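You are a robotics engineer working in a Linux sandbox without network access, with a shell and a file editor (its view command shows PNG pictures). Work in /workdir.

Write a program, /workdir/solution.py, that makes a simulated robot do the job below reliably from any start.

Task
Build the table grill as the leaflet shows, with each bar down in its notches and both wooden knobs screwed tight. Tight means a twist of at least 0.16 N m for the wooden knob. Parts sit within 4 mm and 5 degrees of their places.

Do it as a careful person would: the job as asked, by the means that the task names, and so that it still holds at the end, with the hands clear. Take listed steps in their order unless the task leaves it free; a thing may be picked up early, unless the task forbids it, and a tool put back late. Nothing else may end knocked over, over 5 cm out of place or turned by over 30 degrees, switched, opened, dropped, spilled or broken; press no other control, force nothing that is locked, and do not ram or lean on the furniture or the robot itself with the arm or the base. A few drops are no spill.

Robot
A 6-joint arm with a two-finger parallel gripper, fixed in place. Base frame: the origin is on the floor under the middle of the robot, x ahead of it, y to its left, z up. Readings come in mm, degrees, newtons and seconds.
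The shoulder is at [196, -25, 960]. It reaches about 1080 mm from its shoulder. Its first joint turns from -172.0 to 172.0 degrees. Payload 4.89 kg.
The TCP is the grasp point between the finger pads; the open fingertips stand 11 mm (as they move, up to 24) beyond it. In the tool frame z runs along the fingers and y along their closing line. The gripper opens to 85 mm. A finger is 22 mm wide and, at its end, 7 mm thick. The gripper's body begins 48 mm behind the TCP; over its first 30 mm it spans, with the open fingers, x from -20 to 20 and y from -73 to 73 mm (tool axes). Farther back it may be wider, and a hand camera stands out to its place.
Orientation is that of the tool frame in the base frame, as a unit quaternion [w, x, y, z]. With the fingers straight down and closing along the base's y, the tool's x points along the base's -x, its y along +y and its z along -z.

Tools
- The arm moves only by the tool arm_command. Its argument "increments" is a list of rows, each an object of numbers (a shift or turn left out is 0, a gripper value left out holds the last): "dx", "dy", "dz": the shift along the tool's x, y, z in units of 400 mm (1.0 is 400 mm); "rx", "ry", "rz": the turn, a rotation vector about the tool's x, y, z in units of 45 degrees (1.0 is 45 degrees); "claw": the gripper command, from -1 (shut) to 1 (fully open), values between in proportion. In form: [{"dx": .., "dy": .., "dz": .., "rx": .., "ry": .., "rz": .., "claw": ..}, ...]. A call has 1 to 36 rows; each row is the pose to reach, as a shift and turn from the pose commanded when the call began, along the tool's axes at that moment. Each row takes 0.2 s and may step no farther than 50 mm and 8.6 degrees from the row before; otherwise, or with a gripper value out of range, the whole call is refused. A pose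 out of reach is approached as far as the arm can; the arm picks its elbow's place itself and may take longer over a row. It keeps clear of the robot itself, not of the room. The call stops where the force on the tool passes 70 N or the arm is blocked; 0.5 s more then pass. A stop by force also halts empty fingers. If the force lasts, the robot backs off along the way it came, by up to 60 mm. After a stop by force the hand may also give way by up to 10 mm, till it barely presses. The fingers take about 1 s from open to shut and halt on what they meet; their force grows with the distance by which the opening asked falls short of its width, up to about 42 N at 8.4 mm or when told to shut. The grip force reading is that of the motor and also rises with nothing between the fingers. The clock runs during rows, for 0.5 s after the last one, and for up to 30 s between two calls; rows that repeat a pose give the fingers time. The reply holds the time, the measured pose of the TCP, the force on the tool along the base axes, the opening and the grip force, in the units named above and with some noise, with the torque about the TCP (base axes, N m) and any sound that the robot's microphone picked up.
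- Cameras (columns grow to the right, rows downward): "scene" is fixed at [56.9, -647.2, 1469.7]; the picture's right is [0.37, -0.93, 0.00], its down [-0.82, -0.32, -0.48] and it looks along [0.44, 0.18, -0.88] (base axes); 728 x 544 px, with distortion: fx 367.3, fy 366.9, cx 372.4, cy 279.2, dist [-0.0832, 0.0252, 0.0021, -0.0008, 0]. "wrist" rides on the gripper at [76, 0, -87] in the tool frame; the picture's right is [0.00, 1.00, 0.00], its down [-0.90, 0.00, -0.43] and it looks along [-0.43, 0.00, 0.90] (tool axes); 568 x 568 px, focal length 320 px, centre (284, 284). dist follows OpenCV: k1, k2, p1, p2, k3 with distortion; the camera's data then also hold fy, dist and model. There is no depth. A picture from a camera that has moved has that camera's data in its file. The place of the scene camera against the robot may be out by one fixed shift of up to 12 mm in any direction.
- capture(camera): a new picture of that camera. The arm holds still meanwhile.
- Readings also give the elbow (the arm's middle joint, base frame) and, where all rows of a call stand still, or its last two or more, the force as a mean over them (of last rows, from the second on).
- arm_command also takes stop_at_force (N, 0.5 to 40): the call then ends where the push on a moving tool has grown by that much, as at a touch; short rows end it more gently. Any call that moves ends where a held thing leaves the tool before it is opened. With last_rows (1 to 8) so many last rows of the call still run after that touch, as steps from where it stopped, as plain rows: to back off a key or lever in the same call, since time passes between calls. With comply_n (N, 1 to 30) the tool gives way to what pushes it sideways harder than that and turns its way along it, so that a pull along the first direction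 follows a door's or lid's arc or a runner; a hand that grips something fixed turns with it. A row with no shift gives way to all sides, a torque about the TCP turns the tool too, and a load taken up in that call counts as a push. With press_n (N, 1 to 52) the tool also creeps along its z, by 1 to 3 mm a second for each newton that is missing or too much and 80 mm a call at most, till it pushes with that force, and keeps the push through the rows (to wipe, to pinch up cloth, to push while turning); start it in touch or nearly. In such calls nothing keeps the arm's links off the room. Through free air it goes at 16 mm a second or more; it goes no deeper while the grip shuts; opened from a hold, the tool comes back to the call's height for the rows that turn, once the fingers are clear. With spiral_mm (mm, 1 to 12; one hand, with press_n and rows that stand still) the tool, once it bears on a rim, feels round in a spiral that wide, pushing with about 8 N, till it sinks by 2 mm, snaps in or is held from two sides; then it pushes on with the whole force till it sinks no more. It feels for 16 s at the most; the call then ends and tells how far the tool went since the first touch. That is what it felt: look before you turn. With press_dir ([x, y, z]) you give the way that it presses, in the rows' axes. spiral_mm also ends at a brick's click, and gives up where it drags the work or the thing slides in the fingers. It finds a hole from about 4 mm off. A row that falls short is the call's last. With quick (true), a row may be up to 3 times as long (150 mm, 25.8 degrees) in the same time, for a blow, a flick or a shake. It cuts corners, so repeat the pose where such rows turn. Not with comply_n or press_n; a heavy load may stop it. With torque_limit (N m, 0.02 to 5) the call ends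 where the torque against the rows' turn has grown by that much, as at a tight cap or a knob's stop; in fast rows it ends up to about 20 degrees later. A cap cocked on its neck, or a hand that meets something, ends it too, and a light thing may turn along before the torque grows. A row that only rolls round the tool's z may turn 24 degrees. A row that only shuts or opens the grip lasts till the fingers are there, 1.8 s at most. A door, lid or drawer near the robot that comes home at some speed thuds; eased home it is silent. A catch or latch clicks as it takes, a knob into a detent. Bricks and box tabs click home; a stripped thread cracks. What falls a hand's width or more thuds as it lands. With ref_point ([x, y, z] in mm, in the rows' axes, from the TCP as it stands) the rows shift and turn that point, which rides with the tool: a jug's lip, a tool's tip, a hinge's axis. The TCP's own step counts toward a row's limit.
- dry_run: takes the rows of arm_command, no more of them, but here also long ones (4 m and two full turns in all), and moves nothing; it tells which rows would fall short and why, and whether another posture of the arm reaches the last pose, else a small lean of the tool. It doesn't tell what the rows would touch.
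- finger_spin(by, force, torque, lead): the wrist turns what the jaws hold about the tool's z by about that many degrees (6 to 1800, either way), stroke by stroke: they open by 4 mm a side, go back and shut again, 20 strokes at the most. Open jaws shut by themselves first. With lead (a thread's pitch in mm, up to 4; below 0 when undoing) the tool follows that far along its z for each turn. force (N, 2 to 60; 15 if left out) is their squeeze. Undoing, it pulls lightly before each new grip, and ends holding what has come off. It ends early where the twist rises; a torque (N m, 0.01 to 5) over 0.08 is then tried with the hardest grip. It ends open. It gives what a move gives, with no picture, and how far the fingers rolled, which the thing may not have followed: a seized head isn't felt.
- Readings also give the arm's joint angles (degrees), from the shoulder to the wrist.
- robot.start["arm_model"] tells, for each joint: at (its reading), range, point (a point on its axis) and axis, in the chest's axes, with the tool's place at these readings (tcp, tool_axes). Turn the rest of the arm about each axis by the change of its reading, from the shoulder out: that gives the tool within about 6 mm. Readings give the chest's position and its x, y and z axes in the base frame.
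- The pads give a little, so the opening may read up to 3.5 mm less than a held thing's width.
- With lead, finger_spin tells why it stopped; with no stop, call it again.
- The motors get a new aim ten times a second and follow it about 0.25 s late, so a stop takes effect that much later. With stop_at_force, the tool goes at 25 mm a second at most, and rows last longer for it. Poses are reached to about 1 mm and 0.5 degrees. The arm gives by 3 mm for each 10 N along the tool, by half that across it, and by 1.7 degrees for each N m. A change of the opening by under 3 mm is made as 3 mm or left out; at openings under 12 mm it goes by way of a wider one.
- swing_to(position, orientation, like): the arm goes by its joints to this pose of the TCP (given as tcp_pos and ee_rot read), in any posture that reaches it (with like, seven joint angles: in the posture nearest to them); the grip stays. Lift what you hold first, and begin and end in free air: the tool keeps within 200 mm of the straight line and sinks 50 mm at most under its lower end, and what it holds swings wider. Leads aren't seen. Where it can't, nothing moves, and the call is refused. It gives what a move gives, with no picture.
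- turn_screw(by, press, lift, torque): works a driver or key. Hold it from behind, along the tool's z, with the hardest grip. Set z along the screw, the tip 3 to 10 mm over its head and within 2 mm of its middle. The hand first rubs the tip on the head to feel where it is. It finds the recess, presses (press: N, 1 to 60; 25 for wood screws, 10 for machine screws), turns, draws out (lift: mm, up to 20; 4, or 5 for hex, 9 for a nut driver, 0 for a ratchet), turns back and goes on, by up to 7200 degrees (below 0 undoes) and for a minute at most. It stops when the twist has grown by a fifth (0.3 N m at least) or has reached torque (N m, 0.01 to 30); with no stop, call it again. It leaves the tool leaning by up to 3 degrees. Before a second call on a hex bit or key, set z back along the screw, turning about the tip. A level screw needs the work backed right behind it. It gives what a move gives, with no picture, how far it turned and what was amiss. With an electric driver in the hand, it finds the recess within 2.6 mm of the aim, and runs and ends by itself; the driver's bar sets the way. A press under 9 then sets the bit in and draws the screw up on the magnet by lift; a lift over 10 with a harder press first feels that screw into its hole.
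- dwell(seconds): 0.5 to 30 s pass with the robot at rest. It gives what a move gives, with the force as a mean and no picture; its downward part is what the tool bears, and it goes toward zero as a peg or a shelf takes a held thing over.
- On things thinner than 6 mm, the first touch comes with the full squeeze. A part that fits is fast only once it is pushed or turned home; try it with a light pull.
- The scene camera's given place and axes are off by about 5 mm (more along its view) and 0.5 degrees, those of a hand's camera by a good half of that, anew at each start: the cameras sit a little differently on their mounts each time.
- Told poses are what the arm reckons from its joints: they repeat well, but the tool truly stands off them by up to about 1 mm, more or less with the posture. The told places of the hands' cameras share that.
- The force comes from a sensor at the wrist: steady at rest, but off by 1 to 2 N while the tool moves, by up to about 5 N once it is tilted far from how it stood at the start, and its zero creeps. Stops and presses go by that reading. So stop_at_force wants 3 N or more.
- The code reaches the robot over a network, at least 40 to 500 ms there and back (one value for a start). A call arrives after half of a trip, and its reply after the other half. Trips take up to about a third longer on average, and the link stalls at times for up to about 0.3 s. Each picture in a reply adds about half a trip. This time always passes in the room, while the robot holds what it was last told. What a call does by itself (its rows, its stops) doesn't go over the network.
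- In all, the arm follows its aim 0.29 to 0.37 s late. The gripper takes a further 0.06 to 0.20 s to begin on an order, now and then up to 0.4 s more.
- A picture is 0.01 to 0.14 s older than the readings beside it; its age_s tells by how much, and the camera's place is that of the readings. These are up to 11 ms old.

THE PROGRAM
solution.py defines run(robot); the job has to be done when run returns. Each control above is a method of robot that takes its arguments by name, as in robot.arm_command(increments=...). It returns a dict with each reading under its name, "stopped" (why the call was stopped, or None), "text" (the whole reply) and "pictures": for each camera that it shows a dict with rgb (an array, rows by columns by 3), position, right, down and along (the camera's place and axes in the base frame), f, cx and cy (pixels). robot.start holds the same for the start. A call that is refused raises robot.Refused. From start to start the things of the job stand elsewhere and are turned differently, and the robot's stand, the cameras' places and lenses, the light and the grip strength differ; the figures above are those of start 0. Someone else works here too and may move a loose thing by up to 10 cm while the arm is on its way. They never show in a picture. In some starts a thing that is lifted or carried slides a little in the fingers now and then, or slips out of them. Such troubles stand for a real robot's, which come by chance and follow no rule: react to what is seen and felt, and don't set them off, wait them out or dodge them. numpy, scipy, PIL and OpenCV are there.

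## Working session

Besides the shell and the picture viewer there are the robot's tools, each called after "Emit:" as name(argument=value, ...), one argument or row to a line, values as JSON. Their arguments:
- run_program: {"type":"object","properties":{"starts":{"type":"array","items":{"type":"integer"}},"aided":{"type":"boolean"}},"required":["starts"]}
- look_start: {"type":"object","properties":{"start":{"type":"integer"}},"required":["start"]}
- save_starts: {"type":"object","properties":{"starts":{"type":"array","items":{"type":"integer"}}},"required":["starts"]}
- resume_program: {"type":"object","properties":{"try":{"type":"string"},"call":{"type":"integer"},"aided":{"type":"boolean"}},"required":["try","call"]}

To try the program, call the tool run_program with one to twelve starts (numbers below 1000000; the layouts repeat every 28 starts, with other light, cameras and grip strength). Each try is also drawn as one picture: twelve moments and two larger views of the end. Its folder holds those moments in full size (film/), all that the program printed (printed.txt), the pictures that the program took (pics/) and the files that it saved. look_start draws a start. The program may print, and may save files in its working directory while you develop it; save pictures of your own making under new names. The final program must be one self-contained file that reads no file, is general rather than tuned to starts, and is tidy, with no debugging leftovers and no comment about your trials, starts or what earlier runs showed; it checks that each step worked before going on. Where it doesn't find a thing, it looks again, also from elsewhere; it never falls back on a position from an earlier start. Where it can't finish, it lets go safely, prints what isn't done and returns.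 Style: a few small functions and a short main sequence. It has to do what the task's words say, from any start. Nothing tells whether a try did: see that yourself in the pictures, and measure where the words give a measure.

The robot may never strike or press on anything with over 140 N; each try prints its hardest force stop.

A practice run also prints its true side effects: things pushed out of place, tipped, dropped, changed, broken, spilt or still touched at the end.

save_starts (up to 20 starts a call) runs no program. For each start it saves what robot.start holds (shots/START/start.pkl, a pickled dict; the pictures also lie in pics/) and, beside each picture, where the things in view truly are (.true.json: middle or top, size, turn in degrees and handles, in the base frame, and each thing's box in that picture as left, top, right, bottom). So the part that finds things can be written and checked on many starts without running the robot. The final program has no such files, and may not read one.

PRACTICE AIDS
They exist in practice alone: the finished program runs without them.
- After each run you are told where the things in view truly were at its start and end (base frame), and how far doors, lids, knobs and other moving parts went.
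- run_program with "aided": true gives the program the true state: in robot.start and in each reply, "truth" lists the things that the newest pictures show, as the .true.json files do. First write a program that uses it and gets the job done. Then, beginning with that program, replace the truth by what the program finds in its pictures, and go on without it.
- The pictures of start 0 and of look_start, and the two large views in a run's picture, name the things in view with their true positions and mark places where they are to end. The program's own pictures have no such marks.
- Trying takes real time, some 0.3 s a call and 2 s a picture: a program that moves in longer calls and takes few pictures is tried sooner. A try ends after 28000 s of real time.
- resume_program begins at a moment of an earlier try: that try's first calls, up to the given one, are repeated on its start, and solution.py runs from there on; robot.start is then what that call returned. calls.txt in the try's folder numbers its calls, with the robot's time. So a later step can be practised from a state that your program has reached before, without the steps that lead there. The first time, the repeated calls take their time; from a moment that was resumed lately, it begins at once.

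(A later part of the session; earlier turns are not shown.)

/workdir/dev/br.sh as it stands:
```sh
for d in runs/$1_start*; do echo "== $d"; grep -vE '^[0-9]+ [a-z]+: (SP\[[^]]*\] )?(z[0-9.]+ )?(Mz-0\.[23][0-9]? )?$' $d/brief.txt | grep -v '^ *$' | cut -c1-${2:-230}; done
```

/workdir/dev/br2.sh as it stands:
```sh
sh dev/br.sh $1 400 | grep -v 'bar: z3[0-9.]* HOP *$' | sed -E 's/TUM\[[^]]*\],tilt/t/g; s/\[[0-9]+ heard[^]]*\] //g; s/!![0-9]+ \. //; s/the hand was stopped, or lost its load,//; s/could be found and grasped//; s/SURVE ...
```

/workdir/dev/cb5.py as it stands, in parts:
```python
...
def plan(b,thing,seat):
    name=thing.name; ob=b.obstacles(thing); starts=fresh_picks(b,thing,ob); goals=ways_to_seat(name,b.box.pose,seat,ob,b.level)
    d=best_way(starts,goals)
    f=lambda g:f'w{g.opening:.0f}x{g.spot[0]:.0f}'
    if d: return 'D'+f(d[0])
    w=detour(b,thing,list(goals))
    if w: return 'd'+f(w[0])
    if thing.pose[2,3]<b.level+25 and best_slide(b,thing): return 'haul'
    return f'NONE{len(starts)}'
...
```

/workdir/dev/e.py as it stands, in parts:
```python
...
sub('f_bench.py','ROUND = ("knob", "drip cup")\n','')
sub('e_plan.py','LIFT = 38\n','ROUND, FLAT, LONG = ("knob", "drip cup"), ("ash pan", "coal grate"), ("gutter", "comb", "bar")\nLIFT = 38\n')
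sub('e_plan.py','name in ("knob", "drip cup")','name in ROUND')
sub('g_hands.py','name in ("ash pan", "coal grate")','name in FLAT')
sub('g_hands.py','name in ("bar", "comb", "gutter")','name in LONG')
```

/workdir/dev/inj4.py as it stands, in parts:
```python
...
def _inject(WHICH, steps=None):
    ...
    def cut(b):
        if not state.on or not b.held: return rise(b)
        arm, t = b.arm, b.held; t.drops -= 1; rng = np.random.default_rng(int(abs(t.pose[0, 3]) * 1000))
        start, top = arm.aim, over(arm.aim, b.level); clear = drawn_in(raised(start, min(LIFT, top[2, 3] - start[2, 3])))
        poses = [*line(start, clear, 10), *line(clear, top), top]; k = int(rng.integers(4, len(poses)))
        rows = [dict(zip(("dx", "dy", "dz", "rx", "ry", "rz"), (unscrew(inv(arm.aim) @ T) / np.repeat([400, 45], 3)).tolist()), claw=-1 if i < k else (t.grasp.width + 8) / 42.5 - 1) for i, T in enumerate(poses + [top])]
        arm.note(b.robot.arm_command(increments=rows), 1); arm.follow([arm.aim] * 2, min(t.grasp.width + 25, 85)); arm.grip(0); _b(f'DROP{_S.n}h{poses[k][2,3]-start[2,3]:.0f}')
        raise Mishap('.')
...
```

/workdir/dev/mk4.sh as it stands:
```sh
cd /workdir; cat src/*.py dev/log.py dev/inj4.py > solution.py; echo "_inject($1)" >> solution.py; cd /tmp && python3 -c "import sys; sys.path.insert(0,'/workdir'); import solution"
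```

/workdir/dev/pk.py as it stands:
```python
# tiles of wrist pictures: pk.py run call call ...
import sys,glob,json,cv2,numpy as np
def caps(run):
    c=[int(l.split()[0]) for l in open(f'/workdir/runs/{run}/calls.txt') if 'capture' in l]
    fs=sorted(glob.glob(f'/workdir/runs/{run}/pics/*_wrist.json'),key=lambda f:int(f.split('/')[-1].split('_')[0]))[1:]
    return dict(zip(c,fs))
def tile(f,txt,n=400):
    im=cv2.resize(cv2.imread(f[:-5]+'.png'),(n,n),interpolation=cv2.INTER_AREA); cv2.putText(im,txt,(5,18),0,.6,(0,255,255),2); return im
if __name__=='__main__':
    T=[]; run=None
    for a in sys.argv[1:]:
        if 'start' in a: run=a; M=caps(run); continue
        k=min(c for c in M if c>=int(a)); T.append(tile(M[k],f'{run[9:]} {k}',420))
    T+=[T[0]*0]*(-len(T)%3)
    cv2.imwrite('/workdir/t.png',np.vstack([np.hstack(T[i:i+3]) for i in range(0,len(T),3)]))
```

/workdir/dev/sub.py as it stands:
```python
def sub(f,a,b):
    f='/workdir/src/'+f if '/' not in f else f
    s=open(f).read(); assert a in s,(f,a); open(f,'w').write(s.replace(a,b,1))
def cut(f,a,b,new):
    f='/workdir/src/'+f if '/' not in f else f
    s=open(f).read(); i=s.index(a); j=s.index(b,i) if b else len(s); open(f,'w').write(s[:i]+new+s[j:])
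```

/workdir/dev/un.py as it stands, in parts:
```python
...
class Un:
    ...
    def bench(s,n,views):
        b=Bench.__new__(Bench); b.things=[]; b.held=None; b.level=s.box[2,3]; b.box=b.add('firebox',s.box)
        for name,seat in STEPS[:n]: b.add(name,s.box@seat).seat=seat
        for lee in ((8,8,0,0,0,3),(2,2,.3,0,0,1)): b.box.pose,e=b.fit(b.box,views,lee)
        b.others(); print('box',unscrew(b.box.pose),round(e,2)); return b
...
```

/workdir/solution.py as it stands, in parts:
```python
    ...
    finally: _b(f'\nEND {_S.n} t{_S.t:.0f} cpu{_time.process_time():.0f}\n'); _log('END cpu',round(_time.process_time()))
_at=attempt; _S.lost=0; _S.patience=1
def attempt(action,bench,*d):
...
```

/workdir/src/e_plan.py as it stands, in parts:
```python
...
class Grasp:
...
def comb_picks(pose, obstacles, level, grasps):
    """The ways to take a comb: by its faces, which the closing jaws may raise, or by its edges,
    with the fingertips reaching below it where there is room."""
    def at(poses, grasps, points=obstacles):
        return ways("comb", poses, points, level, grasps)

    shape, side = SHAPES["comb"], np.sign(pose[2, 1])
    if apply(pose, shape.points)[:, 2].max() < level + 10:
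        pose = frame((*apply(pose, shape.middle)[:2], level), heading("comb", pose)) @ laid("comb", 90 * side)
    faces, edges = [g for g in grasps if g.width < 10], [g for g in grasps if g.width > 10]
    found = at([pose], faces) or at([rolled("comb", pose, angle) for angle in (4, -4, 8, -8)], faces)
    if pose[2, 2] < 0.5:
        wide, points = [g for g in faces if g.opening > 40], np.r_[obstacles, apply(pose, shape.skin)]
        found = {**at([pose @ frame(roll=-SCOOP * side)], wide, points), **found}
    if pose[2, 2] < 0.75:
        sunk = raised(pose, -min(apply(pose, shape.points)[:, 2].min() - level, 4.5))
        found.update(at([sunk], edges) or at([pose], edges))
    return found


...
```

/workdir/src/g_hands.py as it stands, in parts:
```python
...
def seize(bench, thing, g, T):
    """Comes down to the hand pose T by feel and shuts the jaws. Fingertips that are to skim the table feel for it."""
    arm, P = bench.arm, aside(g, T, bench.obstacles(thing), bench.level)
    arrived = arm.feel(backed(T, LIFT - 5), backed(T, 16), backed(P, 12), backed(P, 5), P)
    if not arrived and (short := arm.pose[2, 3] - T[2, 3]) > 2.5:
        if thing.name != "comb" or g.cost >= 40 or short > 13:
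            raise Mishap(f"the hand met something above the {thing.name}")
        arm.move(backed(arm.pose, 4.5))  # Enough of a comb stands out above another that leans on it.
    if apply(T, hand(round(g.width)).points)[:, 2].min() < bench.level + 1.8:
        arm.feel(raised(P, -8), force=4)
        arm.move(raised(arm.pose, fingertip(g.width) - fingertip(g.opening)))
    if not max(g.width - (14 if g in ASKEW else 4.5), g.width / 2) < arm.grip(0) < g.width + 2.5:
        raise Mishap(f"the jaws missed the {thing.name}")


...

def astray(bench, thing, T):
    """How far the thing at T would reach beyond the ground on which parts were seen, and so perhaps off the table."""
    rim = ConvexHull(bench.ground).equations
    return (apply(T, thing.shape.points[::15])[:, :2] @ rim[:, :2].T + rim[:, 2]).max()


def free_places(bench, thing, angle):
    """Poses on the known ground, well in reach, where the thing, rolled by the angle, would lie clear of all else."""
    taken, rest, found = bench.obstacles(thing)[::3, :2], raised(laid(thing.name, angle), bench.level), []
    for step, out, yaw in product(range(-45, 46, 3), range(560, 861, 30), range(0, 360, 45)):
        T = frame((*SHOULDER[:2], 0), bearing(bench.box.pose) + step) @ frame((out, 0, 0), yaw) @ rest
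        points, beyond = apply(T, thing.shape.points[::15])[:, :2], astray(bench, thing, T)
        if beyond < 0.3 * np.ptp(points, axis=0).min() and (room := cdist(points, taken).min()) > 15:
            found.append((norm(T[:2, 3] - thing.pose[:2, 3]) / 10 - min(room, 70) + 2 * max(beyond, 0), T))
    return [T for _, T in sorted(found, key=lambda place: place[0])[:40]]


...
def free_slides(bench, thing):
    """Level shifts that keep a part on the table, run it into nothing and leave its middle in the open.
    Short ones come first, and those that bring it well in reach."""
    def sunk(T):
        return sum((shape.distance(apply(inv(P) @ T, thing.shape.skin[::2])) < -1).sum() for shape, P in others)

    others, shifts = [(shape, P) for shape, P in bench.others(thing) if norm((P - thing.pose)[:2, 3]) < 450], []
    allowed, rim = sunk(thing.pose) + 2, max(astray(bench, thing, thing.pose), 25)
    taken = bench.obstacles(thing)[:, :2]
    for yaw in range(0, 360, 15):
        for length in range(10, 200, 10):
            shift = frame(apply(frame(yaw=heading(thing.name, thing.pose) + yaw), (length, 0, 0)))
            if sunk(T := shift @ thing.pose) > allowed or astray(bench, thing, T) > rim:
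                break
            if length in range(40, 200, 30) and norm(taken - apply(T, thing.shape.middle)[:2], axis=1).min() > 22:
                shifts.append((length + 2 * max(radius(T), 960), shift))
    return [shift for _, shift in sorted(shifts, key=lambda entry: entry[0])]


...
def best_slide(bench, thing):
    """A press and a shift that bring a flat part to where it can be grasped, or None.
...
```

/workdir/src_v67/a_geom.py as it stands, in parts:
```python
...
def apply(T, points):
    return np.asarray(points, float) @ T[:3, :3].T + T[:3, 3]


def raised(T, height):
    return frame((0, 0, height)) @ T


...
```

```bash
cd /workdir; export OMP_NUM_THREADS=1 OPENBLAS_NUM_THREADS=1; python - <<'E'
import sys; sys.path.insert(0,'dev')
from sub import *
sub('e_plan.py','''        sunk = raised(pose, -min(apply(pose, shape.points)[:, 2].min() - level, 4.5))
        found.update(at([sunk], edges) or at([pose], edges))
''','''        room = min(apply(pose, shape.points)[:, 2].min() - level, 4.5)
        balanced = [g for g in edges if abs(g.spot[0]) < 50]
        found.update(at([raised(pose, -room)], edges if room > 4 else balanced) or at([pose], balanced))
''')
sub('e_plan.py','''or by its edges,
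    with the fingertips reaching below it where there is room."""''','''or by its edges.
    Far from its middle, the edges hold only if there is room for the fingertips to reach below it."""''')
cut('g_hands.py','def astray(','def free_places','''def astray(bench, thing, T):
    """How far the thing at T would reach beyond the ground on which parts were seen, and so perhaps off the table."""
    points = apply(T, thing.shape.points[::15])[:, :2]
    return np.r_[bench.ground.min(0) - points, points - bench.ground.max(0)].max()


''')
sub('g_hands.py','max(astray(bench, thing, thing.pose), 25)','max(astray(bench, thing, thing.pose) + 5, 25)')
s=open('dev/cb5.py').read()
s=s.replace("if thing.pose[2,3]<b.level+25 and best_slide(b,thing): return 'haul'","if thing.pose[2,3]<b.level+25 and (h:=best_slide(b,thing)): return 'haul%d,%d'%tuple(h[1][:2,3])")
open('dev/cb5.py','w').write(s)
E
time python dev/cb5.py a_keel a_teeth b64 b116 b70 2>&1 | tail -12
```

```text
a_keel haul0,69 haul20,-34 haul-3,-69 haul3,69 haul-2,69 haul21,-33 haul15,37 haul-55,-42
a_teeth haul0,69 haul20,-34 haul-3,-69 haul3,69 haul-2,69 haul21,-33 haul15,37 haul-55,-42
b64 haul-1,99 NONE0 haul-3,-69 NONE0 haul-3,99 NONE0 haul4,39 NONE0
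b116 dw56x95 dw56x95 dw56x95 dw56x-95 dw56x95 dw56x-95 dw56x95 dw56x95
b70 haul-1,99 haul10,-38 haul-3,-69 haul38,-12 haul-3,99 haul11,-38 haul15,37 haul-24,-31
real	6m19.558s
user	11m57.483s
sys	0m0.339s
```

```bash
cd /workdir && sh dev/mk4.sh '{"comb":[0,1]},[6,7]' && sed -i 's/k = int(rng.integers(4, len(poses)))/k = len(poses) - 2 - (t.no if t.no < 2 else 1)/; s/^_S.patience=1$/_S.patience=2/' solution.py
```

```text
(no output)
```

Emit:
run_program(
  starts=[11,15,14,20,18,22],
  aided=true,
)

```text
start 11: the program ran to its end; ended at 410 s after 118 calls; force stops 0; side effects: none; picture: runs/071_start11/film.png
truly, at the start (base frame, mm): grill firebox middle [829.0, 157.0, 793.0], turned -89.0 degrees; ash pan middle [698.0, 515.0, 759.0], turned -85.0 degrees; coal grate middle [915.0, 489.0, 760.0], turned 64.0 degrees; notched comb middle [652.0, 55.0, 781.0], turned -79.0 degrees; notched comb middle [689.0, 62.0, 781.0], turned -79.0 degrees; grill bar middle [919.0, -91.0, 791.0], turned -105.0 degrees; grill bar middle [909.0, -128.0, 791.0], turned -105.0 degrees; grill bar middle [898.0, -164.0, 791.0], turned -105.0 degrees; grill bar middle [888.0, -201.0, 791.0], turned -105.0 degrees; grill bar middle [878.0, -237.0, 791.0], turned -105.0 degrees; grill bar middle [868.0, -274.0, 791.0], turned -105.0 degrees; drip cup middle [736.0, -193.0, 765.0], turned 169.0 degrees; fat gutter middle [629.0, -209.0, 759.0], turned 93.0 degrees; wooden knob middle [855.0, -361.0, 766.0], turned -159.0 degrees
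truly, at the end (base frame, mm): grill firebox middle [828.0, 157.0, 793.0], turned -89.0 degrees; ash pan middle [698.0, 515.0, 759.0], turned -85.0 degrees; coal grate middle [915.0, 489.0, 760.0], turned 64.0 degrees; notched comb middle [902.0, 157.0, 839.0], turned -89.0 degrees; notched comb middle [803.0, 157.0, 834.0], turned 91.0 degrees; grill bar middle [919.0, -91.0, 791.0], turned -105.0 degrees; grill bar middle [909.0, -128.0, 791.0], turned -105.0 degrees; grill bar middle [898.0, -164.0, 791.0], turned -105.0 degrees; grill bar middle [888.0, -201.0, 791.0], turned -105.0 degrees; grill bar middle [878.0, -237.0, 791.0], turned -105.0 degrees; grill bar middle [868.0, -274.0, 791.0], turned -105.0 degrees; drip cup middle [736.0, -193.0, 765.0], turned 169.0 degrees; fat gutter middle [629.0, -209.0, 759.0], turned 93.0 degrees; wooden knob middle [976.0, 126.0, 766.0], turned -175.0 degrees; wooden knob middle [855.0, -361.0, 766.0], turned -159.0 degrees; comb stand middle [670.0, 58.0, 758.0], turned -79.0 degrees

start 15: the program ran to its end; ended at 466 s after 160 calls; force stops 0; side effects: grill comb0 on the floor; picture: runs/071_start15/film.png
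truly, at the start (base frame, mm): grill firebox middle [759.0, 44.0, 793.0], turned -90.0 degrees; ash pan middle [671.0, 370.0, 759.0], turned -76.0 degrees; coal grate middle [889.0, 375.0, 760.0], turned 76.0 degrees; notched comb middle [582.0, 104.0, 781.0], turned -81.0 degrees; notched comb middle [620.0, 111.0, 781.0], turned -81.0 degrees; grill bar middle [818.0, -191.0, 791.0], turned -94.0 degrees; grill bar middle [816.0, -228.0, 791.0], turned -94.0 degrees; grill bar middle [813.0, -266.0, 791.0], turned -94.0 degrees; grill bar middle [811.0, -304.0, 791.0], turned -94.0 degrees; grill bar middle [808.0, -342.0, 791.0], turned -94.0 degrees; grill bar middle [805.0, -380.0, 791.0], turned -94.0 degrees; fat gutter middle [669.0, -290.0, 759.0], turned -84.0 degrees; wooden knob middle [855.0, -458.0, 766.0], turned 141.0 degrees; wooden knob middle [588.0, -183.0, 766.0], turned 99.0 degrees; comb stand middle [601.0, 108.0, 758.0], turned -81.0 degrees
truly, at the end (base frame, mm): grill firebox middle [759.0, 44.0, 793.0], turned -90.0 degrees; ash pan middle [671.0, 370.0, 759.0], turned -76.0 degrees; coal grate middle [889.0, 375.0, 760.0], turned 76.0 degrees; notched comb middle [367.0, -246.0, 2.0], turned -111.0 degrees; notched comb middle [733.0, 44.0, 834.0], turned -90.0 degrees; grill bar middle [818.0, -191.0, 791.0], turned -94.0 degrees; grill bar middle [816.0, -228.0, 791.0], turned -94.0 degrees; grill bar middle [813.0, -266.0, 791.0], turned -94.0 degrees; grill bar middle [811.0, -304.0, 791.0], turned -94.0 degrees; grill bar middle [808.0, -342.0, 791.0], turned -94.0 degrees; grill bar middle [805.0, -380.0, 791.0], turned -94.0 degrees; drip cup middle [912.0, -45.0, 765.0], turned 116.0 degrees; fat gutter middle [669.0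, -290.0, 759.0], turned -84.0 degrees; wooden knob middle [855.0, -458.0, 766.0], turned 141.0 degrees; wooden knob middle [588.0, -183.0, 766.0], turned 99.0 degrees; leaflet middle [1108.0, 87.0, 883.0], turned -90.0 degrees

start 14: the program ran to its end; ended at 856 s after 234 calls; force stops 0; side effects: none; picture: runs/071_start14/film.png
truly, at the start (base frame, mm): grill firebox middle [887.0, 190.0, 793.0], turned -80.0 degrees; ash pan middle [732.0, 504.0, 759.0], turned -77.0 degrees; coal grate middle [974.0, 528.0, 760.0], turned -14.0 degrees; notched comb middle [660.0, 186.0, 781.0], turned -104.0 degrees; notched comb middle [696.0, 176.0, 781.0], turned -104.0 degrees; grill bar middle [869.0, -99.0, 791.0], turned -90.0 degrees; grill bar middle [870.0, -137.0, 791.0], turned -90.0 degrees; grill bar middle [870.0, -175.0, 791.0], turned -90.0 degrees; grill bar middle [870.0, -213.0, 791.0], turned -90.0 degrees; grill bar middle [870.0, -251.0, 791.0], turned -90.0 degrees; grill bar middle [870.0, -289.0, 791.0], turned -90.0 degrees; drip cup middle [701.0, -34.0, 765.0], turned -123.0 degrees; fat gutter middle [636.0, -230.0, 759.0], turned -99.0 degrees; wooden knob middle [705.0, -181.0, 766.0], turned 69.0 degrees; wooden knob middle [711.0, -288.0, 766.0], turned 166.0 degrees; comb stand middle [678.0, 181.0, 758.0], turned -104.0 degrees
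truly, at the end (base frame, mm): grill firebox middle [886.0, 188.0, 793.0], turned -80.0 degrees; ash pan middle [732.0, 504.0, 759.0], turned -77.0 degrees; coal grate middle [974.0, 528.0, 760.0], turned -14.0 degrees; notched comb middle [960.0, 200.0, 839.0], turned 100.0 degrees; notched comb middle [861.0, 185.0, 834.0], turned 100.0 degrees; grill bar middle [869.0, -102.0, 791.0], turned -89.0 degrees; grill bar middle [869.0, -140.0, 791.0], turned -89.0 degrees; grill bar middle [870.0, -178.0, 791.0], turned -89.0 degrees; grill bar middle [870.0, -216.0, 791.0], turned -89.0 degrees; grill bar middle [871.0, -254.0, 791.0], turned -89.0 degrees; grill bar middle [871.0, -292.0, 791.0], turned -89.0 degrees; drip cup middle [669.0, -73.0, 765.0], turned -117.0 degrees; fat gutter middle [636.0, -230.0, 759.0], turned -99.0 degrees; wooden knob middle [705.0, -181.0, 766.0], turned 69.0 degrees; wooden knob middle [711.0, -288.0, 766.0], turned 166.0 degrees; leaflet middle [1160.0, 122.0, 883.0], turned -88.0 degrees

start 20: the program ran to its end; ended at 527 s after 149 calls; force stops 0; side effects: none; picture: runs/071_start20/film.png
truly, at the start (base frame, mm): grill firebox middle [741.0, 56.0, 793.0], turned -87.0 degrees; ash pan middle [587.0, 361.0, 759.0], turned 81.0 degrees; coal grate middle [809.0, 382.0, 760.0], turned -61.0 degrees; notched comb middle [537.0, -7.0, 781.0], turned -79.0 degrees; notched comb middle [574.0, 1.0, 781.0], turned -79.0 degrees; grill bar middle [791.0, -175.0, 791.0], turned -83.0 degrees; grill bar middle [796.0, -213.0, 791.0], turned -83.0 degrees; grill bar middle [801.0, -251.0, 791.0], turned -83.0 degrees; grill bar middle [805.0, -288.0, 791.0], turned -83.0 degrees; grill bar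 middle [810.0, -326.0, 791.0], turned -83.0 degrees; grill bar middle [815.0, -364.0, 791.0], turned -83.0 degrees; drip cup middle [614.0, -188.0, 765.0], turned -165.0 degrees; fat gutter middle [630.0, -344.0, 759.0], turned -70.0 degrees; wooden knob middle [699.0, -503.0, 766.0], turned 90.0 degrees; wooden knob middle [553.0, -174.0, 766.0], turned 109.0 degrees; comb stand middle [556.0, -3.0, 758.0], turned -79.0 degrees
truly, at the end (base frame, mm): grill firebox middle [743.0, 56.0, 793.0], turned -88.0 degrees; ash pan middle [587.0, 361.0, 759.0], turned 81.0 degrees; coal grate middle [809.0, 382.0, 760.0], turned -61.0 degrees; notched comb middle [717.0, 55.0, 834.0], turned 92.0 degrees; notched comb middle [817.0, 60.0, 839.0], turned 92.0 degrees; grill bar middle [791.0, -175.0, 791.0], turned -83.0 degrees; grill bar middle [796.0, -213.0, 791.0], turned -83.0 degrees; grill bar middle [802.0, -251.0, 791.0], turned -83.0 degrees; grill bar middle [807.0, -288.0, 791.0], turned -83.0 degrees; grill bar middle [810.0, -326.0, 791.0], turned -83.0 degrees; grill bar middle [815.0, -364.0, 791.0], turned -83.0 degrees; drip cup middle [614.0, -188.0, 765.0], turned -165.0 degrees; fat gutter middle [630.0, -344.0, 759.0], turned -70.0 degrees; wooden knob middle [699.0, -503.0, 766.0], turned 90.0 degrees; wooden knob middle [553.0, -174.0, 766.0], turned 109.0 degrees; comb stand middle [554.0, -4.0, 758.0], turned -79.0 degrees

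start 18: the program ran to its end; ended at 1201 s after 293 calls; force stops 1, the hardest at 70 N; side effects: none; picture: runs/071_start18/film.png
truly, at the start (base frame, mm): grill firebox middle [946.0, 160.0, 793.0], turned -101.0 degrees; ash pan middle [726.0, 498.0, 759.0], turned -85.0 degrees; coal grate middle [955.0, 520.0, 760.0], turned 123.0 degrees; notched comb middle [697.0, 145.0, 781.0], turned -106.0 degrees; notched comb middle [733.0, 135.0, 781.0], turned -106.0 degrees; grill bar middle [918.0, -74.0, 791.0], turned -90.0 degrees; grill bar middle [918.0, -112.0, 791.0], turned -90.0 degrees; grill bar middle [918.0, -150.0, 791.0], turned -90.0 degrees; grill bar middle [918.0, -188.0, 791.0], turned -90.0 degrees; grill bar middle [918.0, -226.0, 791.0], turned -90.0 degrees; grill bar middle [918.0, -264.0, 791.0], turned -90.0 degrees; drip cup middle [766.0, -53.0, 765.0], turned -84.0 degrees; fat gutter middle [677.0, -126.0, 759.0], turned -87.0 degrees; wooden knob middle [771.0, -125.0, 766.0], turned -54.0 degrees; wooden knob middle [765.0, -234.0, 766.0], turned 87.0 degrees; comb stand middle [715.0, 140.0, 758.0], turned -106.0 degrees
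truly, at the end (base frame, mm): grill firebox middle [946.0, 157.0, 793.0], turned -98.0 degrees; ash pan middle [726.0, 498.0, 759.0], turned -85.0 degrees; coal grate middle [973.0, 533.0, 760.0], turned 118.0 degrees; notched comb middle [920.0, 161.0, 834.0], turned 82.0 degrees; notched comb middle [849.0, 468.0, 752.0], turned -90.0 degrees; grill bar middle [918.0, -74.0, 791.0], turned -90.0 degrees; grill bar middle [918.0, -112.0, 791.0], turned -90.0 degrees; grill bar middle [918.0, -150.0, 791.0], turned -90.0 degrees; drip cup middle [766.0, -53.0, 765.0], turned -84.0 degrees; fat gutter middle [677.0, -126.0, 759.0], turned -87.0 degrees; comb stand middle [718.0, 139.0, 758.0], turned -105.0 degrees; leaflet middle [1207.0, 159.0, 883.0], turned -93.0 degrees

start 22: the program ran to its end; ended at 310 s after 96 calls; force stops 0; side effects: none; picture: runs/071_start22/film.png
truly, at the start (base frame, mm): grill firebox middle [854.0, 249.0, 793.0], turned -99.0 degrees; ash pan middle [649.0, 634.0, 759.0], turned 98.0 degrees; coal grate middle [910.0, 633.0, 760.0], turned 165.0 degrees; notched comb middle [604.0, 239.0, 781.0], turned -102.0 degrees; notched comb middle [641.0, 231.0, 781.0], turned -102.0 degrees; grill bar middle [806.0, 9.0, 791.0], turned -85.0 degrees; grill bar middle [809.0, -29.0, 791.0], turned -85.0 degrees; grill bar middle [813.0, -67.0, 791.0], turned -85.0 degrees; grill bar middle [816.0, -105.0, 791.0], turned -85.0 degrees; grill bar middle [819.0, -143.0, 791.0], turned -85.0 degrees; grill bar middle [822.0, -181.0, 791.0], turned -85.0 degrees; drip cup middle [659.0, 29.0, 765.0], turned -18.0 degrees; fat gutter middle [592.0, -94.0, 759.0], turned -92.0 degrees; wooden knob middle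 [645.0, -49.0, 772.0], turned -88.0 degrees; wooden knob middle [874.0, -307.0, 766.0], turned 8.0 degrees; bar rack middle [814.0, -86.0, 775.0], turned -85.0 degrees
truly, at the end (base frame, mm): grill firebox middle [854.0, 249.0, 793.0], turned -99.0 degrees; ash pan middle [649.0, 634.0, 759.0], turned 98.0 degrees; coal grate middle [910.0, 633.0, 760.0], turned 165.0 degrees; notched comb middle [928.0, 237.0, 839.0], turned -100.0 degrees; notched comb middle [829.0, 253.0, 834.0], turned -99.0 degrees; grill bar middle [806.0, 9.0, 791.0], turned -85.0 degrees; grill bar middle [809.0, -29.0, 791.0], turned -85.0 degrees; grill bar middle [813.0, -67.0, 791.0], turned -85.0 degrees; grill bar middle [816.0, -105.0, 791.0], turned -85.0 degrees; grill bar middle [819.0, -143.0, 791.0], turned -85.0 degrees; grill bar middle [822.0, -181.0, 791.0], turned -85.0 degrees; drip cup middle [659.0, 29.0, 765.0], turned -18.0 degrees; fat gutter middle [592.0, -94.0, 759.0], turned -92.0 degrees; wooden knob middle [645.0, -49.0, 772.0], turned -88.0 degrees; wooden knob middle [874.0, -307.0, 766.0], turned 8.0 degrees; comb stand middle [623.0, 235.0, 758.0], turned -102.0 degrees
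```

```bash
cd /workdir && sh dev/br2.sh 071 | sed 's/the hand met something above the/MET/g; s/in row [0-9]*: the held thing left the too/LEFT/g; s/TUM unseen SEEK TUM TUM/LOST/g' | cut -c1-1100; grep -n -B6 -A3 '70 N\|passed' runs/071_start18/log.txt | cut -c1-150 | head -30
```

```text
/071_start11| |28 comb: DROP39h139 |39 comb: t0/1 z59.6 |62 comb: DROP73h105 |73 comb: t90/92 DETOUR COST148 SETDOWN z55.3 |91 comb: t90/91 COST90 T(-1,1,11;-1) SLID74/87(0,0,8,0,-1,0) SP[-2.2,-1.0,-0.1] z63.2 |END 118 t410 cpu166|
/071_start14| |28 comb: DROP39h139 |39 comb: t0/1 z58.8 |62 comb: DROP73h105 |73 comb: t112/113 DETOUR HAUL |86 comb: t97/95 DETOUR HAUL |101 comb: t97/98 DETOUR COST119 !!117 the jaws missed the comb |117 comb: t97/97 DETOUR COST119 SETDOWN [135 in row 13: the held thing left the to 780,-146,944] !!135  on its way |135 comb: LOST !!178 no comb  |178 comb: t90/89 DETOUR COST148 [191 LEFT 786,-38,886] !!191  as it rose |191 comb: t90/88 DETOUR COST148 SETDOWN z54.2 |209 comb: t90/88 COST90 T(2,-1,11;-0) SLID72/79(-1,0,5,0,-3,0) SP[-1.7,-3.2,-1.6] z65.1 |END 234 t856 cpu355|
/071_start15| |28 comb: DROP39h139 |39 comb: t6/6 z59.0 |63 comb: DROP74h105 |74 comb: LOST !!117 no comb  |117 comb: LOST !!160 no comb  ABORT |END 160 t466 cpu234|
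/071_start18| |28 comb: DROP39h139 |39 comb: t97/99 DETOUR DROP56h105 |56 comb: t90/92 DETOUR DETOUR HAUL |71 comb: t90/91 DETOUR COST100 SETDOWN z55.2 |93 comb: t90/88 COST90 T(0,1,12;-0) SLID72/85(1,0,8,0,0,0) SP[-0.8,-3.6,-1.7] z58.4 |118 comb: DETOUR HAUL |127 comb: t90/90 DETOUR HAUL |142 comb: t90/88 DETOUR HAUL |157 comb: t90/89 DETOUR HAUL |172 comb: t90/89 DETOUR HAUL |187 comb: t90/90 DETOUR HAUL |202 comb: t90/89 DETOUR HAUL |217 comb: t90/88 DETOUR HAUL |232 comb: t90/89 DETOUR HAUL |247 comb: t90/89 DETOUR HAUL |262 comb: t90/89 DETOUR HAUL |277 comb: t90/89 DETOUR HAUL GAVEUP |END 293 t1201 cpu524|
/071_start20| |28 comb: DROP39h139 |39 comb: t90/93 DETOUR DROP56h105 |56 comb: t81/82 DETOUR DETOUR !!65 no comb  |65 comb: DETOUR DETOUR COST100 SETDOWN z55.7 |82 comb: t90/90 COST90 T(-1,0,17;1) SLID74/82(-1,0,8,0,-5,0) SP[1.3,-0.3,-0.5] SITS86/82 z63.5 |108 comb: DETOUR COST148 SETDOWN z54.9 |123 comb: t90/90 COST90 T(1,-1,10;-0) SP[0.8,-1.2,-0.2] SITS82/68 z73.6 |END 149 t527 cpu239|
/071_start22| |28 comb: DROP39h139 |39 comb: t0/1 z58.9 |62 comb: DROP73h105 |73 comb: t0/1 z64.0 |END 96 t309 cpu120|
```

```bash
cd /workdir && grep -n -i 'force' runs/071_start18/calls.txt | grep -v 'stop_at_force\|press' | head -5 | cut -c1-200; awk '/F \[/{s=$0; sub(/.*F \[/,"",s); sub(/\].*/,"",s); n=split(s,a," "); if (a[1]^2+a[2]^2+a[3]^2>20^2) print}' runs/071_start18/log.txt | cut -c1-170; grep 'press_' runs/071_start18/log.txt | cut -c1-150;  head -3 runs/071_start18/calls.txt | cut -c1-200
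```

```text
 70  271     arm_co press_=12 stop_a=25 [656.8 190.9 777.2] F [ 0.4 -5.4 13.2] Mz 0.04 w 0.0 
111  435     arm_co press_=7 [920.4 164.8 870.5] F [0.9 0.6 2.9] Mz 0.02 w 4.1 
112  452     arm_co press_=7 spiral=4 [919.9 161.5 869. ] F [ 3.  -1.5  4.8] Mz -0.17 w 4.1  ch: [-0.8, -3.6, -1.7]
126  488     arm_co press_=12 stop_a=25 [771.2 114.1 777.3] F [0.6 0.6 1.1] Mz 0.02 w 0.0 row 4: the force on the tool 
141  553     arm_co press_=12 stop_a=25 [801.3  89.4 777. ] F [-2.5  2.5 11.3] Mz -0.01 w 0.0 
156  620     arm_co press_=12 stop_a=25 [822.8 238.7 776.9] F [-0.6 -5.3 12.3] Mz 0.05 w 0.0 
171  685     arm_co press_=12 stop_a=25 [821.4 222.6 777. ] F [-0.3 -1.5 12.7] Mz 0.0 w 0.0 
186  751     arm_co press_=12 stop_a=25 [835.3 314.1 777.1] F [-0.7 -5.  12.5] Mz 0.0 w 0.0 
201  817     arm_co press_=12 stop_a=25 [817.6 185.7 777.1] F [ 0.  -5.1 11.8] Mz 0.05 w 0.0 
216  883     arm_co press_=12 stop_a=25 [839.6 335.  776.9] F [-0.6 -3.9 12.2] Mz 0.02 w 0.0 
231  946     arm_co press_=12 stop_a=25 [822.1 207.7 777.1] F [ 0.2 -3.1 12.3] Mz 0.01 w 0.0 
246 1007     arm_co press_=12 stop_a=25 [836.2 299.3 777. ] F [-1.6 -5.4 13.6] Mz 0.03 w 0.0 
261 1068     arm_co press_=12 stop_a=25 [859.2 502.1 778.8] F [-3.4 -5.3 12. ] Mz 0.0 w 0.0 
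276 1132     arm_co press_=12 stop_a=25 [858.4 482.3 779. ] F [-2.1 -6.8 12.8] Mz 0.05 w 0.0 
292 1200     arm_co press_=12 stop_a=25 [849.2 355.1 776.9] F [-1.2 -2.2 12.3] Mz 0.1 w 0.0 
1 2.0 s arm_command
2 2.3 s capture
3 7.5 s arm_command
```

```bash
cd /workdir && ls runs/071_start18 | tr '\n' ' '; sed -n '122,128p' runs/071_start18/calls.txt | cut -c1-250; sed -n '/^118 /,/^127 /p' runs/071_start18/log.txt | cut -c1-170; cd dev; python pk.py 071_start18 120 124 130
```

```text
brief.txt calls.txt film film.png log.txt pics printed.txt solution.py states.pkl 122 478.8 s arm_command
123 480.5 s arm_command
124 480.8 s capture
125 486.1 s arm_command
126 487.7 s arm_command
127 489.0 s arm_command
128 490.5 s arm_command
118  463   fit firebox 2 4 0.67 [ 0.8 -2.6  0.3  0.   0.   2.9]  true[-0.7  0.1  0.8] tilt0
118  463   fit comb 2 0.7 0.73 [-0.8  0.7 -0.5  0.1  0.2  0.5]  true[-0.7 -0.4  0.8] tilt0
118  463   fit comb 2 5 0.73 [-1.3  0.9 -0.6  0.3  1.8  0.5]  true[-0.2 -0.6  1. ] tilt0
118  463 build_in comb 
121  468   fit comb 1 10 0.64 [ 0.4 -0.1  0.   0.  -0.  -0. ] hand true[-0.7 -0.6  1.4] tilt97
121  468   fit stand 1 18 0.85 [ 0.1 -0.  -0.  -0.   0.  -0. ] hand 
121  468 sight comb True true[-0.7 -0.6  1.4] tilt97 cpu0
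121  468 detour comb goals 0 found False cpu1
121  468 haul comb  
125  486     arm_co stop_a=5 [771.9 123.4 781.7] F [0.9 0.7 1.1] Mz 0.02 w 0.0 row 22: the force on the tool
126  488     arm_co press_=12 stop_a=25 [771.2 114.1 777.3] F [0.6 0.6 1.1] Mz 0.02 w 0.0 row 4: the force on the tool 
127  489 build_in comb 
```

View /workdir/t.png

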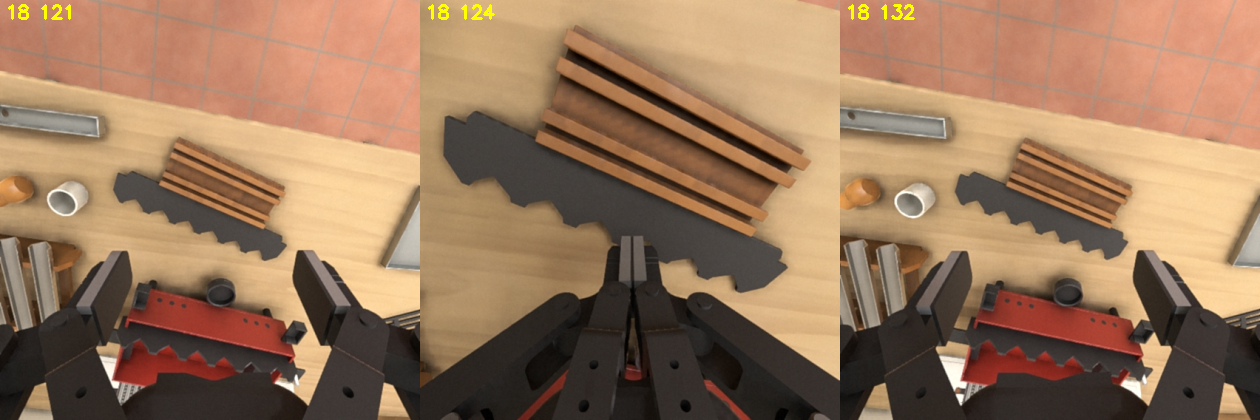

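```bash
cd /workdir && sh dev/mk4.sh '{"drip cup":[0]},[4]' && sed -i 's/k = int(rng.integers(4, len(poses)))/k = len(poses) - 2 - int(rng.integers(0, 3))/; s/^_S.patience=1$/_S.patience=2/' solution.py; cp -r src src_v71
```

```text
(no output)
```

Emit:
run_program(
  starts=[4,20,19,13,3,9],
  aided=true,
)

```text
start 4: the program ran to its end; ended at 181 s after 62 calls; force stops 0; side effects: none; picture: runs/072_start4/film.png
truly, at the start (base frame, mm): grill firebox middle [771.0, 219.0, 793.0], turned 76.0 degrees; ash pan middle [607.0, 540.0, 759.0], turned -89.0 degrees; coal grate middle [823.0, 543.0, 760.0], turned -165.0 degrees; notched comb middle [546.0, 277.0, 781.0], turned -105.0 degrees; notched comb middle [583.0, 267.0, 781.0], turned -105.0 degrees; grill bar middle [792.0, -33.0, 791.0], turned -85.0 degrees; grill bar middle [795.0, -70.0, 791.0], turned -85.0 degrees; grill bar middle [798.0, -108.0, 791.0], turned -85.0 degrees; grill bar middle [801.0, -146.0, 791.0], turned -85.0 degrees; grill bar middle [805.0, -184.0, 791.0], turned -85.0 degrees; grill bar middle [808.0, -222.0, 791.0], turned -85.0 degrees; drip cup middle [594.0, -140.0, 765.0], turned 176.0 degrees; fat gutter middle [524.0, -59.0, 759.0], turned 84.0 degrees; wooden knob middle [604.0, -38.0, 766.0], turned -138.0 degrees; wooden knob middle [599.0, -213.0, 766.0], turned 131.0 degrees; bar rack middle [800.0, -127.0, 775.0], turned -85.0 degrees
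truly, at the end (base frame, mm): grill firebox middle [770.0, 219.0, 793.0], turned 76.0 degrees; ash pan middle [607.0, 540.0, 759.0], turned -89.0 degrees; coal grate middle [823.0, 543.0, 760.0], turned -165.0 degrees; notched comb middle [546.0, 277.0, 781.0], turned -105.0 degrees; notched comb middle [583.0, 267.0, 781.0], turned -105.0 degrees; grill bar middle [792.0, -33.0, 791.0], turned -85.0 degrees; grill bar middle [795.0, -70.0, 791.0], turned -85.0 degrees; grill bar middle [798.0, -108.0, 791.0], turned -85.0 degrees; grill bar middle [801.0, -146.0, 791.0], turned -85.0 degrees; grill bar middle [805.0, -184.0, 791.0], turned -85.0 degrees; grill bar middle [808.0, -222.0, 791.0], turned -85.0 degrees; drip cup middle [841.0, 202.0, 793.0], turned 155.0 degrees; fat gutter middle [524.0, -59.0, 759.0], turned 84.0 degrees; wooden knob middle [604.0, -38.0, 766.0], turned -138.0 degrees; wooden knob middle [599.0, -213.0, 766.0], turned 131.0 degrees; comb stand middle [565.0, 272.0, 758.0], turned -105.0 degrees

start 20: the program ran to its end; ended at 149 s after 49 calls; force stops 0; side effects: grill knob1 on the floor; picture: runs/072_start20/film.png
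truly, at the start (base frame, mm): grill firebox middle [741.0, 56.0, 793.0], turned -87.0 degrees; ash pan middle [587.0, 361.0, 759.0], turned 81.0 degrees; coal grate middle [809.0, 382.0, 760.0], turned -61.0 degrees; notched comb middle [537.0, -7.0, 781.0], turned -79.0 degrees; notched comb middle [574.0, 1.0, 781.0], turned -79.0 degrees; grill bar middle [791.0, -175.0, 791.0], turned -83.0 degrees; grill bar middle [796.0, -213.0, 791.0], turned -83.0 degrees; grill bar middle [801.0, -251.0, 791.0], turned -83.0 degrees; grill bar middle [805.0, -288.0, 791.0], turned -83.0 degrees; grill bar middle [810.0, -326.0, 791.0], turned -83.0 degrees; grill bar middle [815.0, -364.0, 791.0], turned -83.0 degrees; drip cup middle [614.0, -188.0, 765.0], turned -165.0 degrees; fat gutter middle [630.0, -344.0, 759.0], turned -70.0 degrees; wooden knob middle [699.0, -503.0, 766.0], turned 90.0 degrees; wooden knob middle [553.0, -174.0, 766.0], turned 109.0 degrees; comb stand middle [556.0, -3.0, 758.0], turned -79.0 degrees
truly, at the end (base frame, mm): grill firebox middle [741.0, 56.0, 793.0], turned -87.0 degrees; coal grate middle [809.0, 382.0, 760.0], turned -61.0 degrees; notched comb middle [537.0, -7.0, 781.0], turned -79.0 degrees; notched comb middle [574.0, 1.0, 781.0], turned -79.0 degrees; grill bar middle [791.0, -175.0, 791.0], turned -83.0 degrees; grill bar middle [796.0, -213.0, 791.0], turned -83.0 degrees; grill bar middle [801.0, -251.0, 791.0], turned -83.0 degrees; grill bar middle [805.0, -288.0, 791.0], turned -83.0 degrees; grill bar middle [810.0, -326.0, 791.0], turned -83.0 degrees; grill bar middle [815.0, -364.0, 791.0], turned -83.0 degrees; drip cup middle [580.0, -159.0, 768.0], turned 119.0 degrees; fat gutter middle [630.0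, -344.0, 759.0], turned -70.0 degrees; wooden knob middle [699.0, -503.0, 766.0], turned 90.0 degrees; wooden knob middle [252.0, 261.0, 16.0], turned -161.0 degrees; comb stand middle [556.0, -3.0, 758.0], turned -79.0 degrees; bar rack middle [803.0, -270.0, 775.0], turned -83.0 degrees

start 19: the program ran to its end; ended at 285 s after 87 calls; force stops 0; side effects: none; picture: runs/072_start19/film.png
truly, at the start (base frame, mm): grill firebox middle [780.0, 109.0, 793.0], turned -87.0 degrees; ash pan middle [633.0, 548.0, 759.0], turned 86.0 degrees; coal grate middle [876.0, 435.0, 760.0], turned -153.0 degrees; notched comb middle [577.0, 107.0, 781.0], turned -84.0 degrees; notched comb middle [614.0, 112.0, 781.0], turned -84.0 degrees; grill bar middle [824.0, -130.0, 791.0], turned -88.0 degrees; grill bar middle [826.0, -168.0, 791.0], turned -88.0 degrees; grill bar middle [827.0, -206.0, 791.0], turned -88.0 degrees; grill bar middle [828.0, -244.0, 791.0], turned -88.0 degrees; grill bar middle [829.0, -282.0, 791.0], turned -88.0 degrees; grill bar middle [831.0, -320.0, 791.0], turned -88.0 degrees; drip cup middle [670.0, -346.0, 765.0], turned -159.0 degrees; fat gutter middle [606.0, -283.0, 759.0], turned 86.0 degrees; wooden knob middle [596.0, -79.0, 766.0], turned -156.0 degrees; wooden knob middle [834.0, -446.0, 766.0], turned 132.0 degrees; comb stand middle [595.0, 110.0, 758.0], turned -84.0 degrees
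truly, at the end (base frame, mm): grill firebox middle [780.0, 109.0, 793.0], turned -87.0 degrees; ash pan middle [633.0, 548.0, 759.0], turned 86.0 degrees; coal grate middle [876.0, 435.0, 760.0], turned -153.0 degrees; notched comb middle [577.0, 107.0, 781.0], turned -84.0 degrees; notched comb middle [614.0, 112.0, 781.0], turned -84.0 degrees; grill bar middle [824.0, -130.0, 791.0], turned -88.0 degrees; grill bar middle [826.0, -168.0, 791.0], turned -88.0 degrees; grill bar middle [827.0, -206.0, 791.0], turned -88.0 degrees; grill bar middle [828.0, -244.0, 791.0], turned -88.0 degrees; grill bar middle [829.0, -282.0, 791.0], turned -88.0 degrees; grill bar middle [831.0, -320.0, 791.0], turned -88.0 degrees; drip cup middle [707.0, 106.0, 793.0], turned -53.0 degrees; fat gutter middle [606.0, -283.0, 759.0], turned 86.0 degrees; wooden knob middle [596.0, -79.0, 766.0], turned -156.0 degrees; wooden knob middle [834.0, -446.0, 766.0], turned 132.0 degrees; comb stand middle [595.0, 110.0, 758.0], turned -84.0 degrees

start 13: the program ran to its end; ended at 186 s after 55 calls; force stops 0; side effects: none; picture: runs/072_start13/film.png
truly, at the start (base frame, mm): grill firebox middle [787.0, 74.0, 793.0], turned -100.0 degrees; ash pan middle [641.0, 425.0, 759.0], turned 82.0 degrees; coal grate middle [960.0, 416.0, 760.0], turned -97.0 degrees; notched comb middle [544.0, 107.0, 781.0], turned -105.0 degrees; notched comb middle [580.0, 97.0, 781.0], turned -105.0 degrees; grill bar middle [833.0, -179.0, 791.0], turned -94.0 degrees; grill bar middle [830.0, -217.0, 791.0], turned -94.0 degrees; grill bar middle [828.0, -255.0, 791.0], turned -94.0 degrees; grill bar middle [825.0, -293.0, 791.0], turned -94.0 degrees; grill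 bar middle [823.0, -330.0, 791.0], turned -94.0 degrees; grill bar middle [820.0, -368.0, 791.0], turned -94.0 degrees; drip cup middle [672.0, -182.0, 765.0], turned 74.0 degrees; fat gutter middle [525.0, -162.0, 759.0], turned -92.0 degrees; wooden knob middle [687.0, -403.0, 766.0], turned -89.0 degrees; wooden knob middle [639.0, -255.0, 766.0], turned -26.0 degrees; comb stand middle [562.0, 102.0, 758.0], turned -105.0 degrees
truly, at the end (base frame, mm): grill firebox middle [787.0, 74.0, 793.0], turned -100.0 degrees; ash pan middle [641.0, 425.0, 759.0], turned 82.0 degrees; coal grate middle [960.0, 416.0, 760.0], turned -97.0 degrees; notched comb middle [544.0, 107.0, 781.0], turned -105.0 degrees; notched comb middle [580.0, 97.0, 781.0], turned -105.0 degrees; grill bar middle [833.0, -179.0, 791.0], turned -94.0 degrees; grill bar middle [830.0, -217.0, 791.0], turned -94.0 degrees; grill bar middle [828.0, -255.0, 791.0], turned -94.0 degrees; grill bar middle [825.0, -293.0, 791.0], turned -94.0 degrees; grill bar middle [823.0, -330.0, 791.0], turned -94.0 degrees; grill bar middle [820.0, -368.0, 791.0], turned -94.0 degrees; drip cup middle [732.0, -54.0, 766.0], turned -114.0 degrees; fat gutter middle [525.0, -162.0, 759.0], turned -92.0 degrees; wooden knob middle [687.0, -403.0, 766.0], turned -89.0 degrees; wooden knob middle [639.0, -255.0, 766.0], turned -26.0 degrees; comb stand middle [562.0, 102.0, 758.0], turned -105.0 degrees

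start 3: the program ran to its end; ended at 359 s after 109 calls; force stops 0; side effects: none; picture: runs/072_start3/film.png
truly, at the start (base frame, mm): grill firebox middle [859.0, 146.0, 793.0], turned -85.0 degrees; ash pan middle [721.0, 452.0, 759.0], turned -89.0 degrees; coal grate middle [902.0, 507.0, 760.0], turned -91.0 degrees; notched comb middle [621.0, 182.0, 781.0], turned -89.0 degrees; notched comb middle [659.0, 183.0, 781.0], turned -89.0 degrees; grill bar middle [856.0, -82.0, 791.0], turned -89.0 degrees; grill bar middle [857.0, -120.0, 791.0], turned -89.0 degrees; grill bar middle [858.0, -158.0, 791.0], turned -89.0 degrees; grill bar middle [859.0, -196.0, 791.0], turned -89.0 degrees; grill bar middle [860.0, -234.0, 791.0], turned -89.0 degrees; grill bar middle [861.0, -272.0, 791.0], turned -89.0 degrees; drip cup middle [812.0, -364.0, 765.0], turned 44.0 degrees; fat gutter middle [639.0, -153.0, 759.0], turned -96.0 degrees; wooden knob middle [727.0, -326.0, 766.0], turned -14.0 degrees; wooden knob middle [708.0, -98.0, 766.0], turned 115.0 degrees
truly, at the end (base frame, mm): grill firebox middle [859.0, 146.0, 793.0], turned -85.0 degrees; ash pan middle [721.0, 452.0, 759.0], turned -89.0 degrees; coal grate middle [902.0, 507.0, 760.0], turned -91.0 degrees; notched comb middle [621.0, 182.0, 781.0], turned -89.0 degrees; notched comb middle [659.0, 183.0, 781.0], turned -89.0 degrees; grill bar middle [856.0, -82.0, 791.0], turned -89.0 degrees; grill bar middle [857.0, -120.0, 791.0], turned -89.0 degrees; grill bar middle [858.0, -158.0, 791.0], turned -89.0 degrees; grill bar middle [859.0, -196.0, 791.0], turned -89.0 degrees; grill bar middle [860.0, -234.0, 791.0], turned -89.0 degrees; grill bar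 middle [861.0, -272.0, 791.0], turned -89.0 degrees; drip cup middle [787.0, 139.0, 793.0], turned -21.0 degrees; fat gutter middle [639.0, -153.0, 759.0], turned -96.0 degrees; wooden knob middle [727.0, -326.0, 766.0], turned -14.0 degrees; wooden knob middle [708.0, -98.0, 766.0], turned 115.0 degrees; comb stand middle [640.0, 182.0, 758.0], turned -89.0 degrees

start 9: the program ran to its end; ended at 173 s after 57 calls; force stops 0; side effects: none; picture: runs/072_start9/film.png
truly, at the start (base frame, mm): grill firebox middle [838.0, 168.0, 793.0], turned -97.0 degrees; ash pan middle [661.0, 493.0, 759.0], turned -86.0 degrees; coal grate middle [893.0, 523.0, 760.0], turned 79.0 degrees; notched comb middle [572.0, 142.0, 781.0], turned -88.0 degrees; notched comb middle [610.0, 143.0, 781.0], turned -88.0 degrees; grill bar middle [822.0, -82.0, 791.0], turned -78.0 degrees; grill bar middle [830.0, -120.0, 791.0], turned -78.0 degrees; grill bar middle [838.0, -157.0, 791.0], turned -78.0 degrees; grill bar middle [846.0, -194.0, 791.0], turned -78.0 degrees; grill bar middle [853.0, -231.0, 791.0], turned -78.0 degrees; grill bar middle [861.0, -268.0, 791.0], turned -78.0 degrees; drip cup middle [661.0, 24.0, 765.0], turned 1.0 degrees; fat gutter middle [586.0, -179.0, 759.0], turned -86.0 degrees; wooden knob middle [682.0, -328.0, 766.0], turned 108.0 degrees; wooden knob middle [802.0, -384.0, 766.0], turned -2.0 degrees
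truly, at the end (base frame, mm): grill firebox middle [838.0, 168.0, 793.0], turned -97.0 degrees; ash pan middle [661.0, 493.0, 759.0], turned -86.0 degrees; coal grate middle [893.0, 523.0, 760.0], turned 79.0 degrees; notched comb middle [572.0, 142.0, 781.0], turned -88.0 degrees; notched comb middle [610.0, 143.0, 781.0], turned -88.0 degrees; grill bar middle [822.0, -82.0, 791.0], turned -78.0 degrees; grill bar middle [830.0, -120.0, 791.0], turned -78.0 degrees; grill bar middle [838.0, -157.0, 791.0], turned -78.0 degrees; grill bar middle [846.0, -194.0, 791.0], turned -78.0 degrees; grill bar middle [853.0, -231.0, 791.0], turned -78.0 degrees; grill bar middle [861.0, -268.0, 791.0], turned -78.0 degrees; drip cup middle [634.0, 53.0, 768.0], turned 101.0 degrees; fat gutter middle [586.0, -179.0, 759.0], turned -86.0 degrees; wooden knob middle [682.0, -328.0, 766.0], turned 108.0 degrees; comb stand middle [591.0, 142.0, 758.0], turned -88.0 degrees; bar rack middle [842.0, -175.0, 775.0], turned -78.0 degrees
```

```bash
cd /workdir && sh dev/br2.sh 072 | cut -c1-500; cd dev; python pk.py 072_start20 46 072_start13 46 55 072_start9 46 54 57
```

```text
/072_start13| |28 cup: DROP39h160 |39 cup: t180/179 t180/179 DETOUR !!52 no drip cup  |52 cup: DETOUR !!55 no drip cup  ABORT |END 55 t186 cpu90|
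/072_start19| |28 cup: DROP39h79 |39 cup: t90/90 DETOUR !!50 the drip cup lies the other way round |50 cup: DETOUR SETDOWN z17.9 |64 cup: t90/90 z28.2 |END 87 t284 cpu86|
/072_start20| |28 cup: DROP39h119 |39 cup: t90/89 DETOUR !!46 no drip cup  |46 cup: DETOUR !!49 no drip cup  ABORT |END 49 t149 cpu75|
/072_start3| |28 cup: DROP39h160 |39 cup: TUM TUM DETOUR SETDOWN z17.7 |64 cup: t90/90 DETOUR SETDOWN z18.6 |84 cup: t90/90 z28.7 |END 109 t359 cpu111|
/072_start4| |28 cup: DROP39h119 |39 cup: t90/89 z29.8 |END 62 t181 cpu66|
/072_start9| |28 cup: DROP39h119 |39 cup: t90/89 DETOUR !!50 the drip cup lies the other way round |50 cup: DETOUR !!54 no drip cup  |54 cup: DETOUR !!57 no drip cup  ABORT |END 57 t173 cpu77|
```

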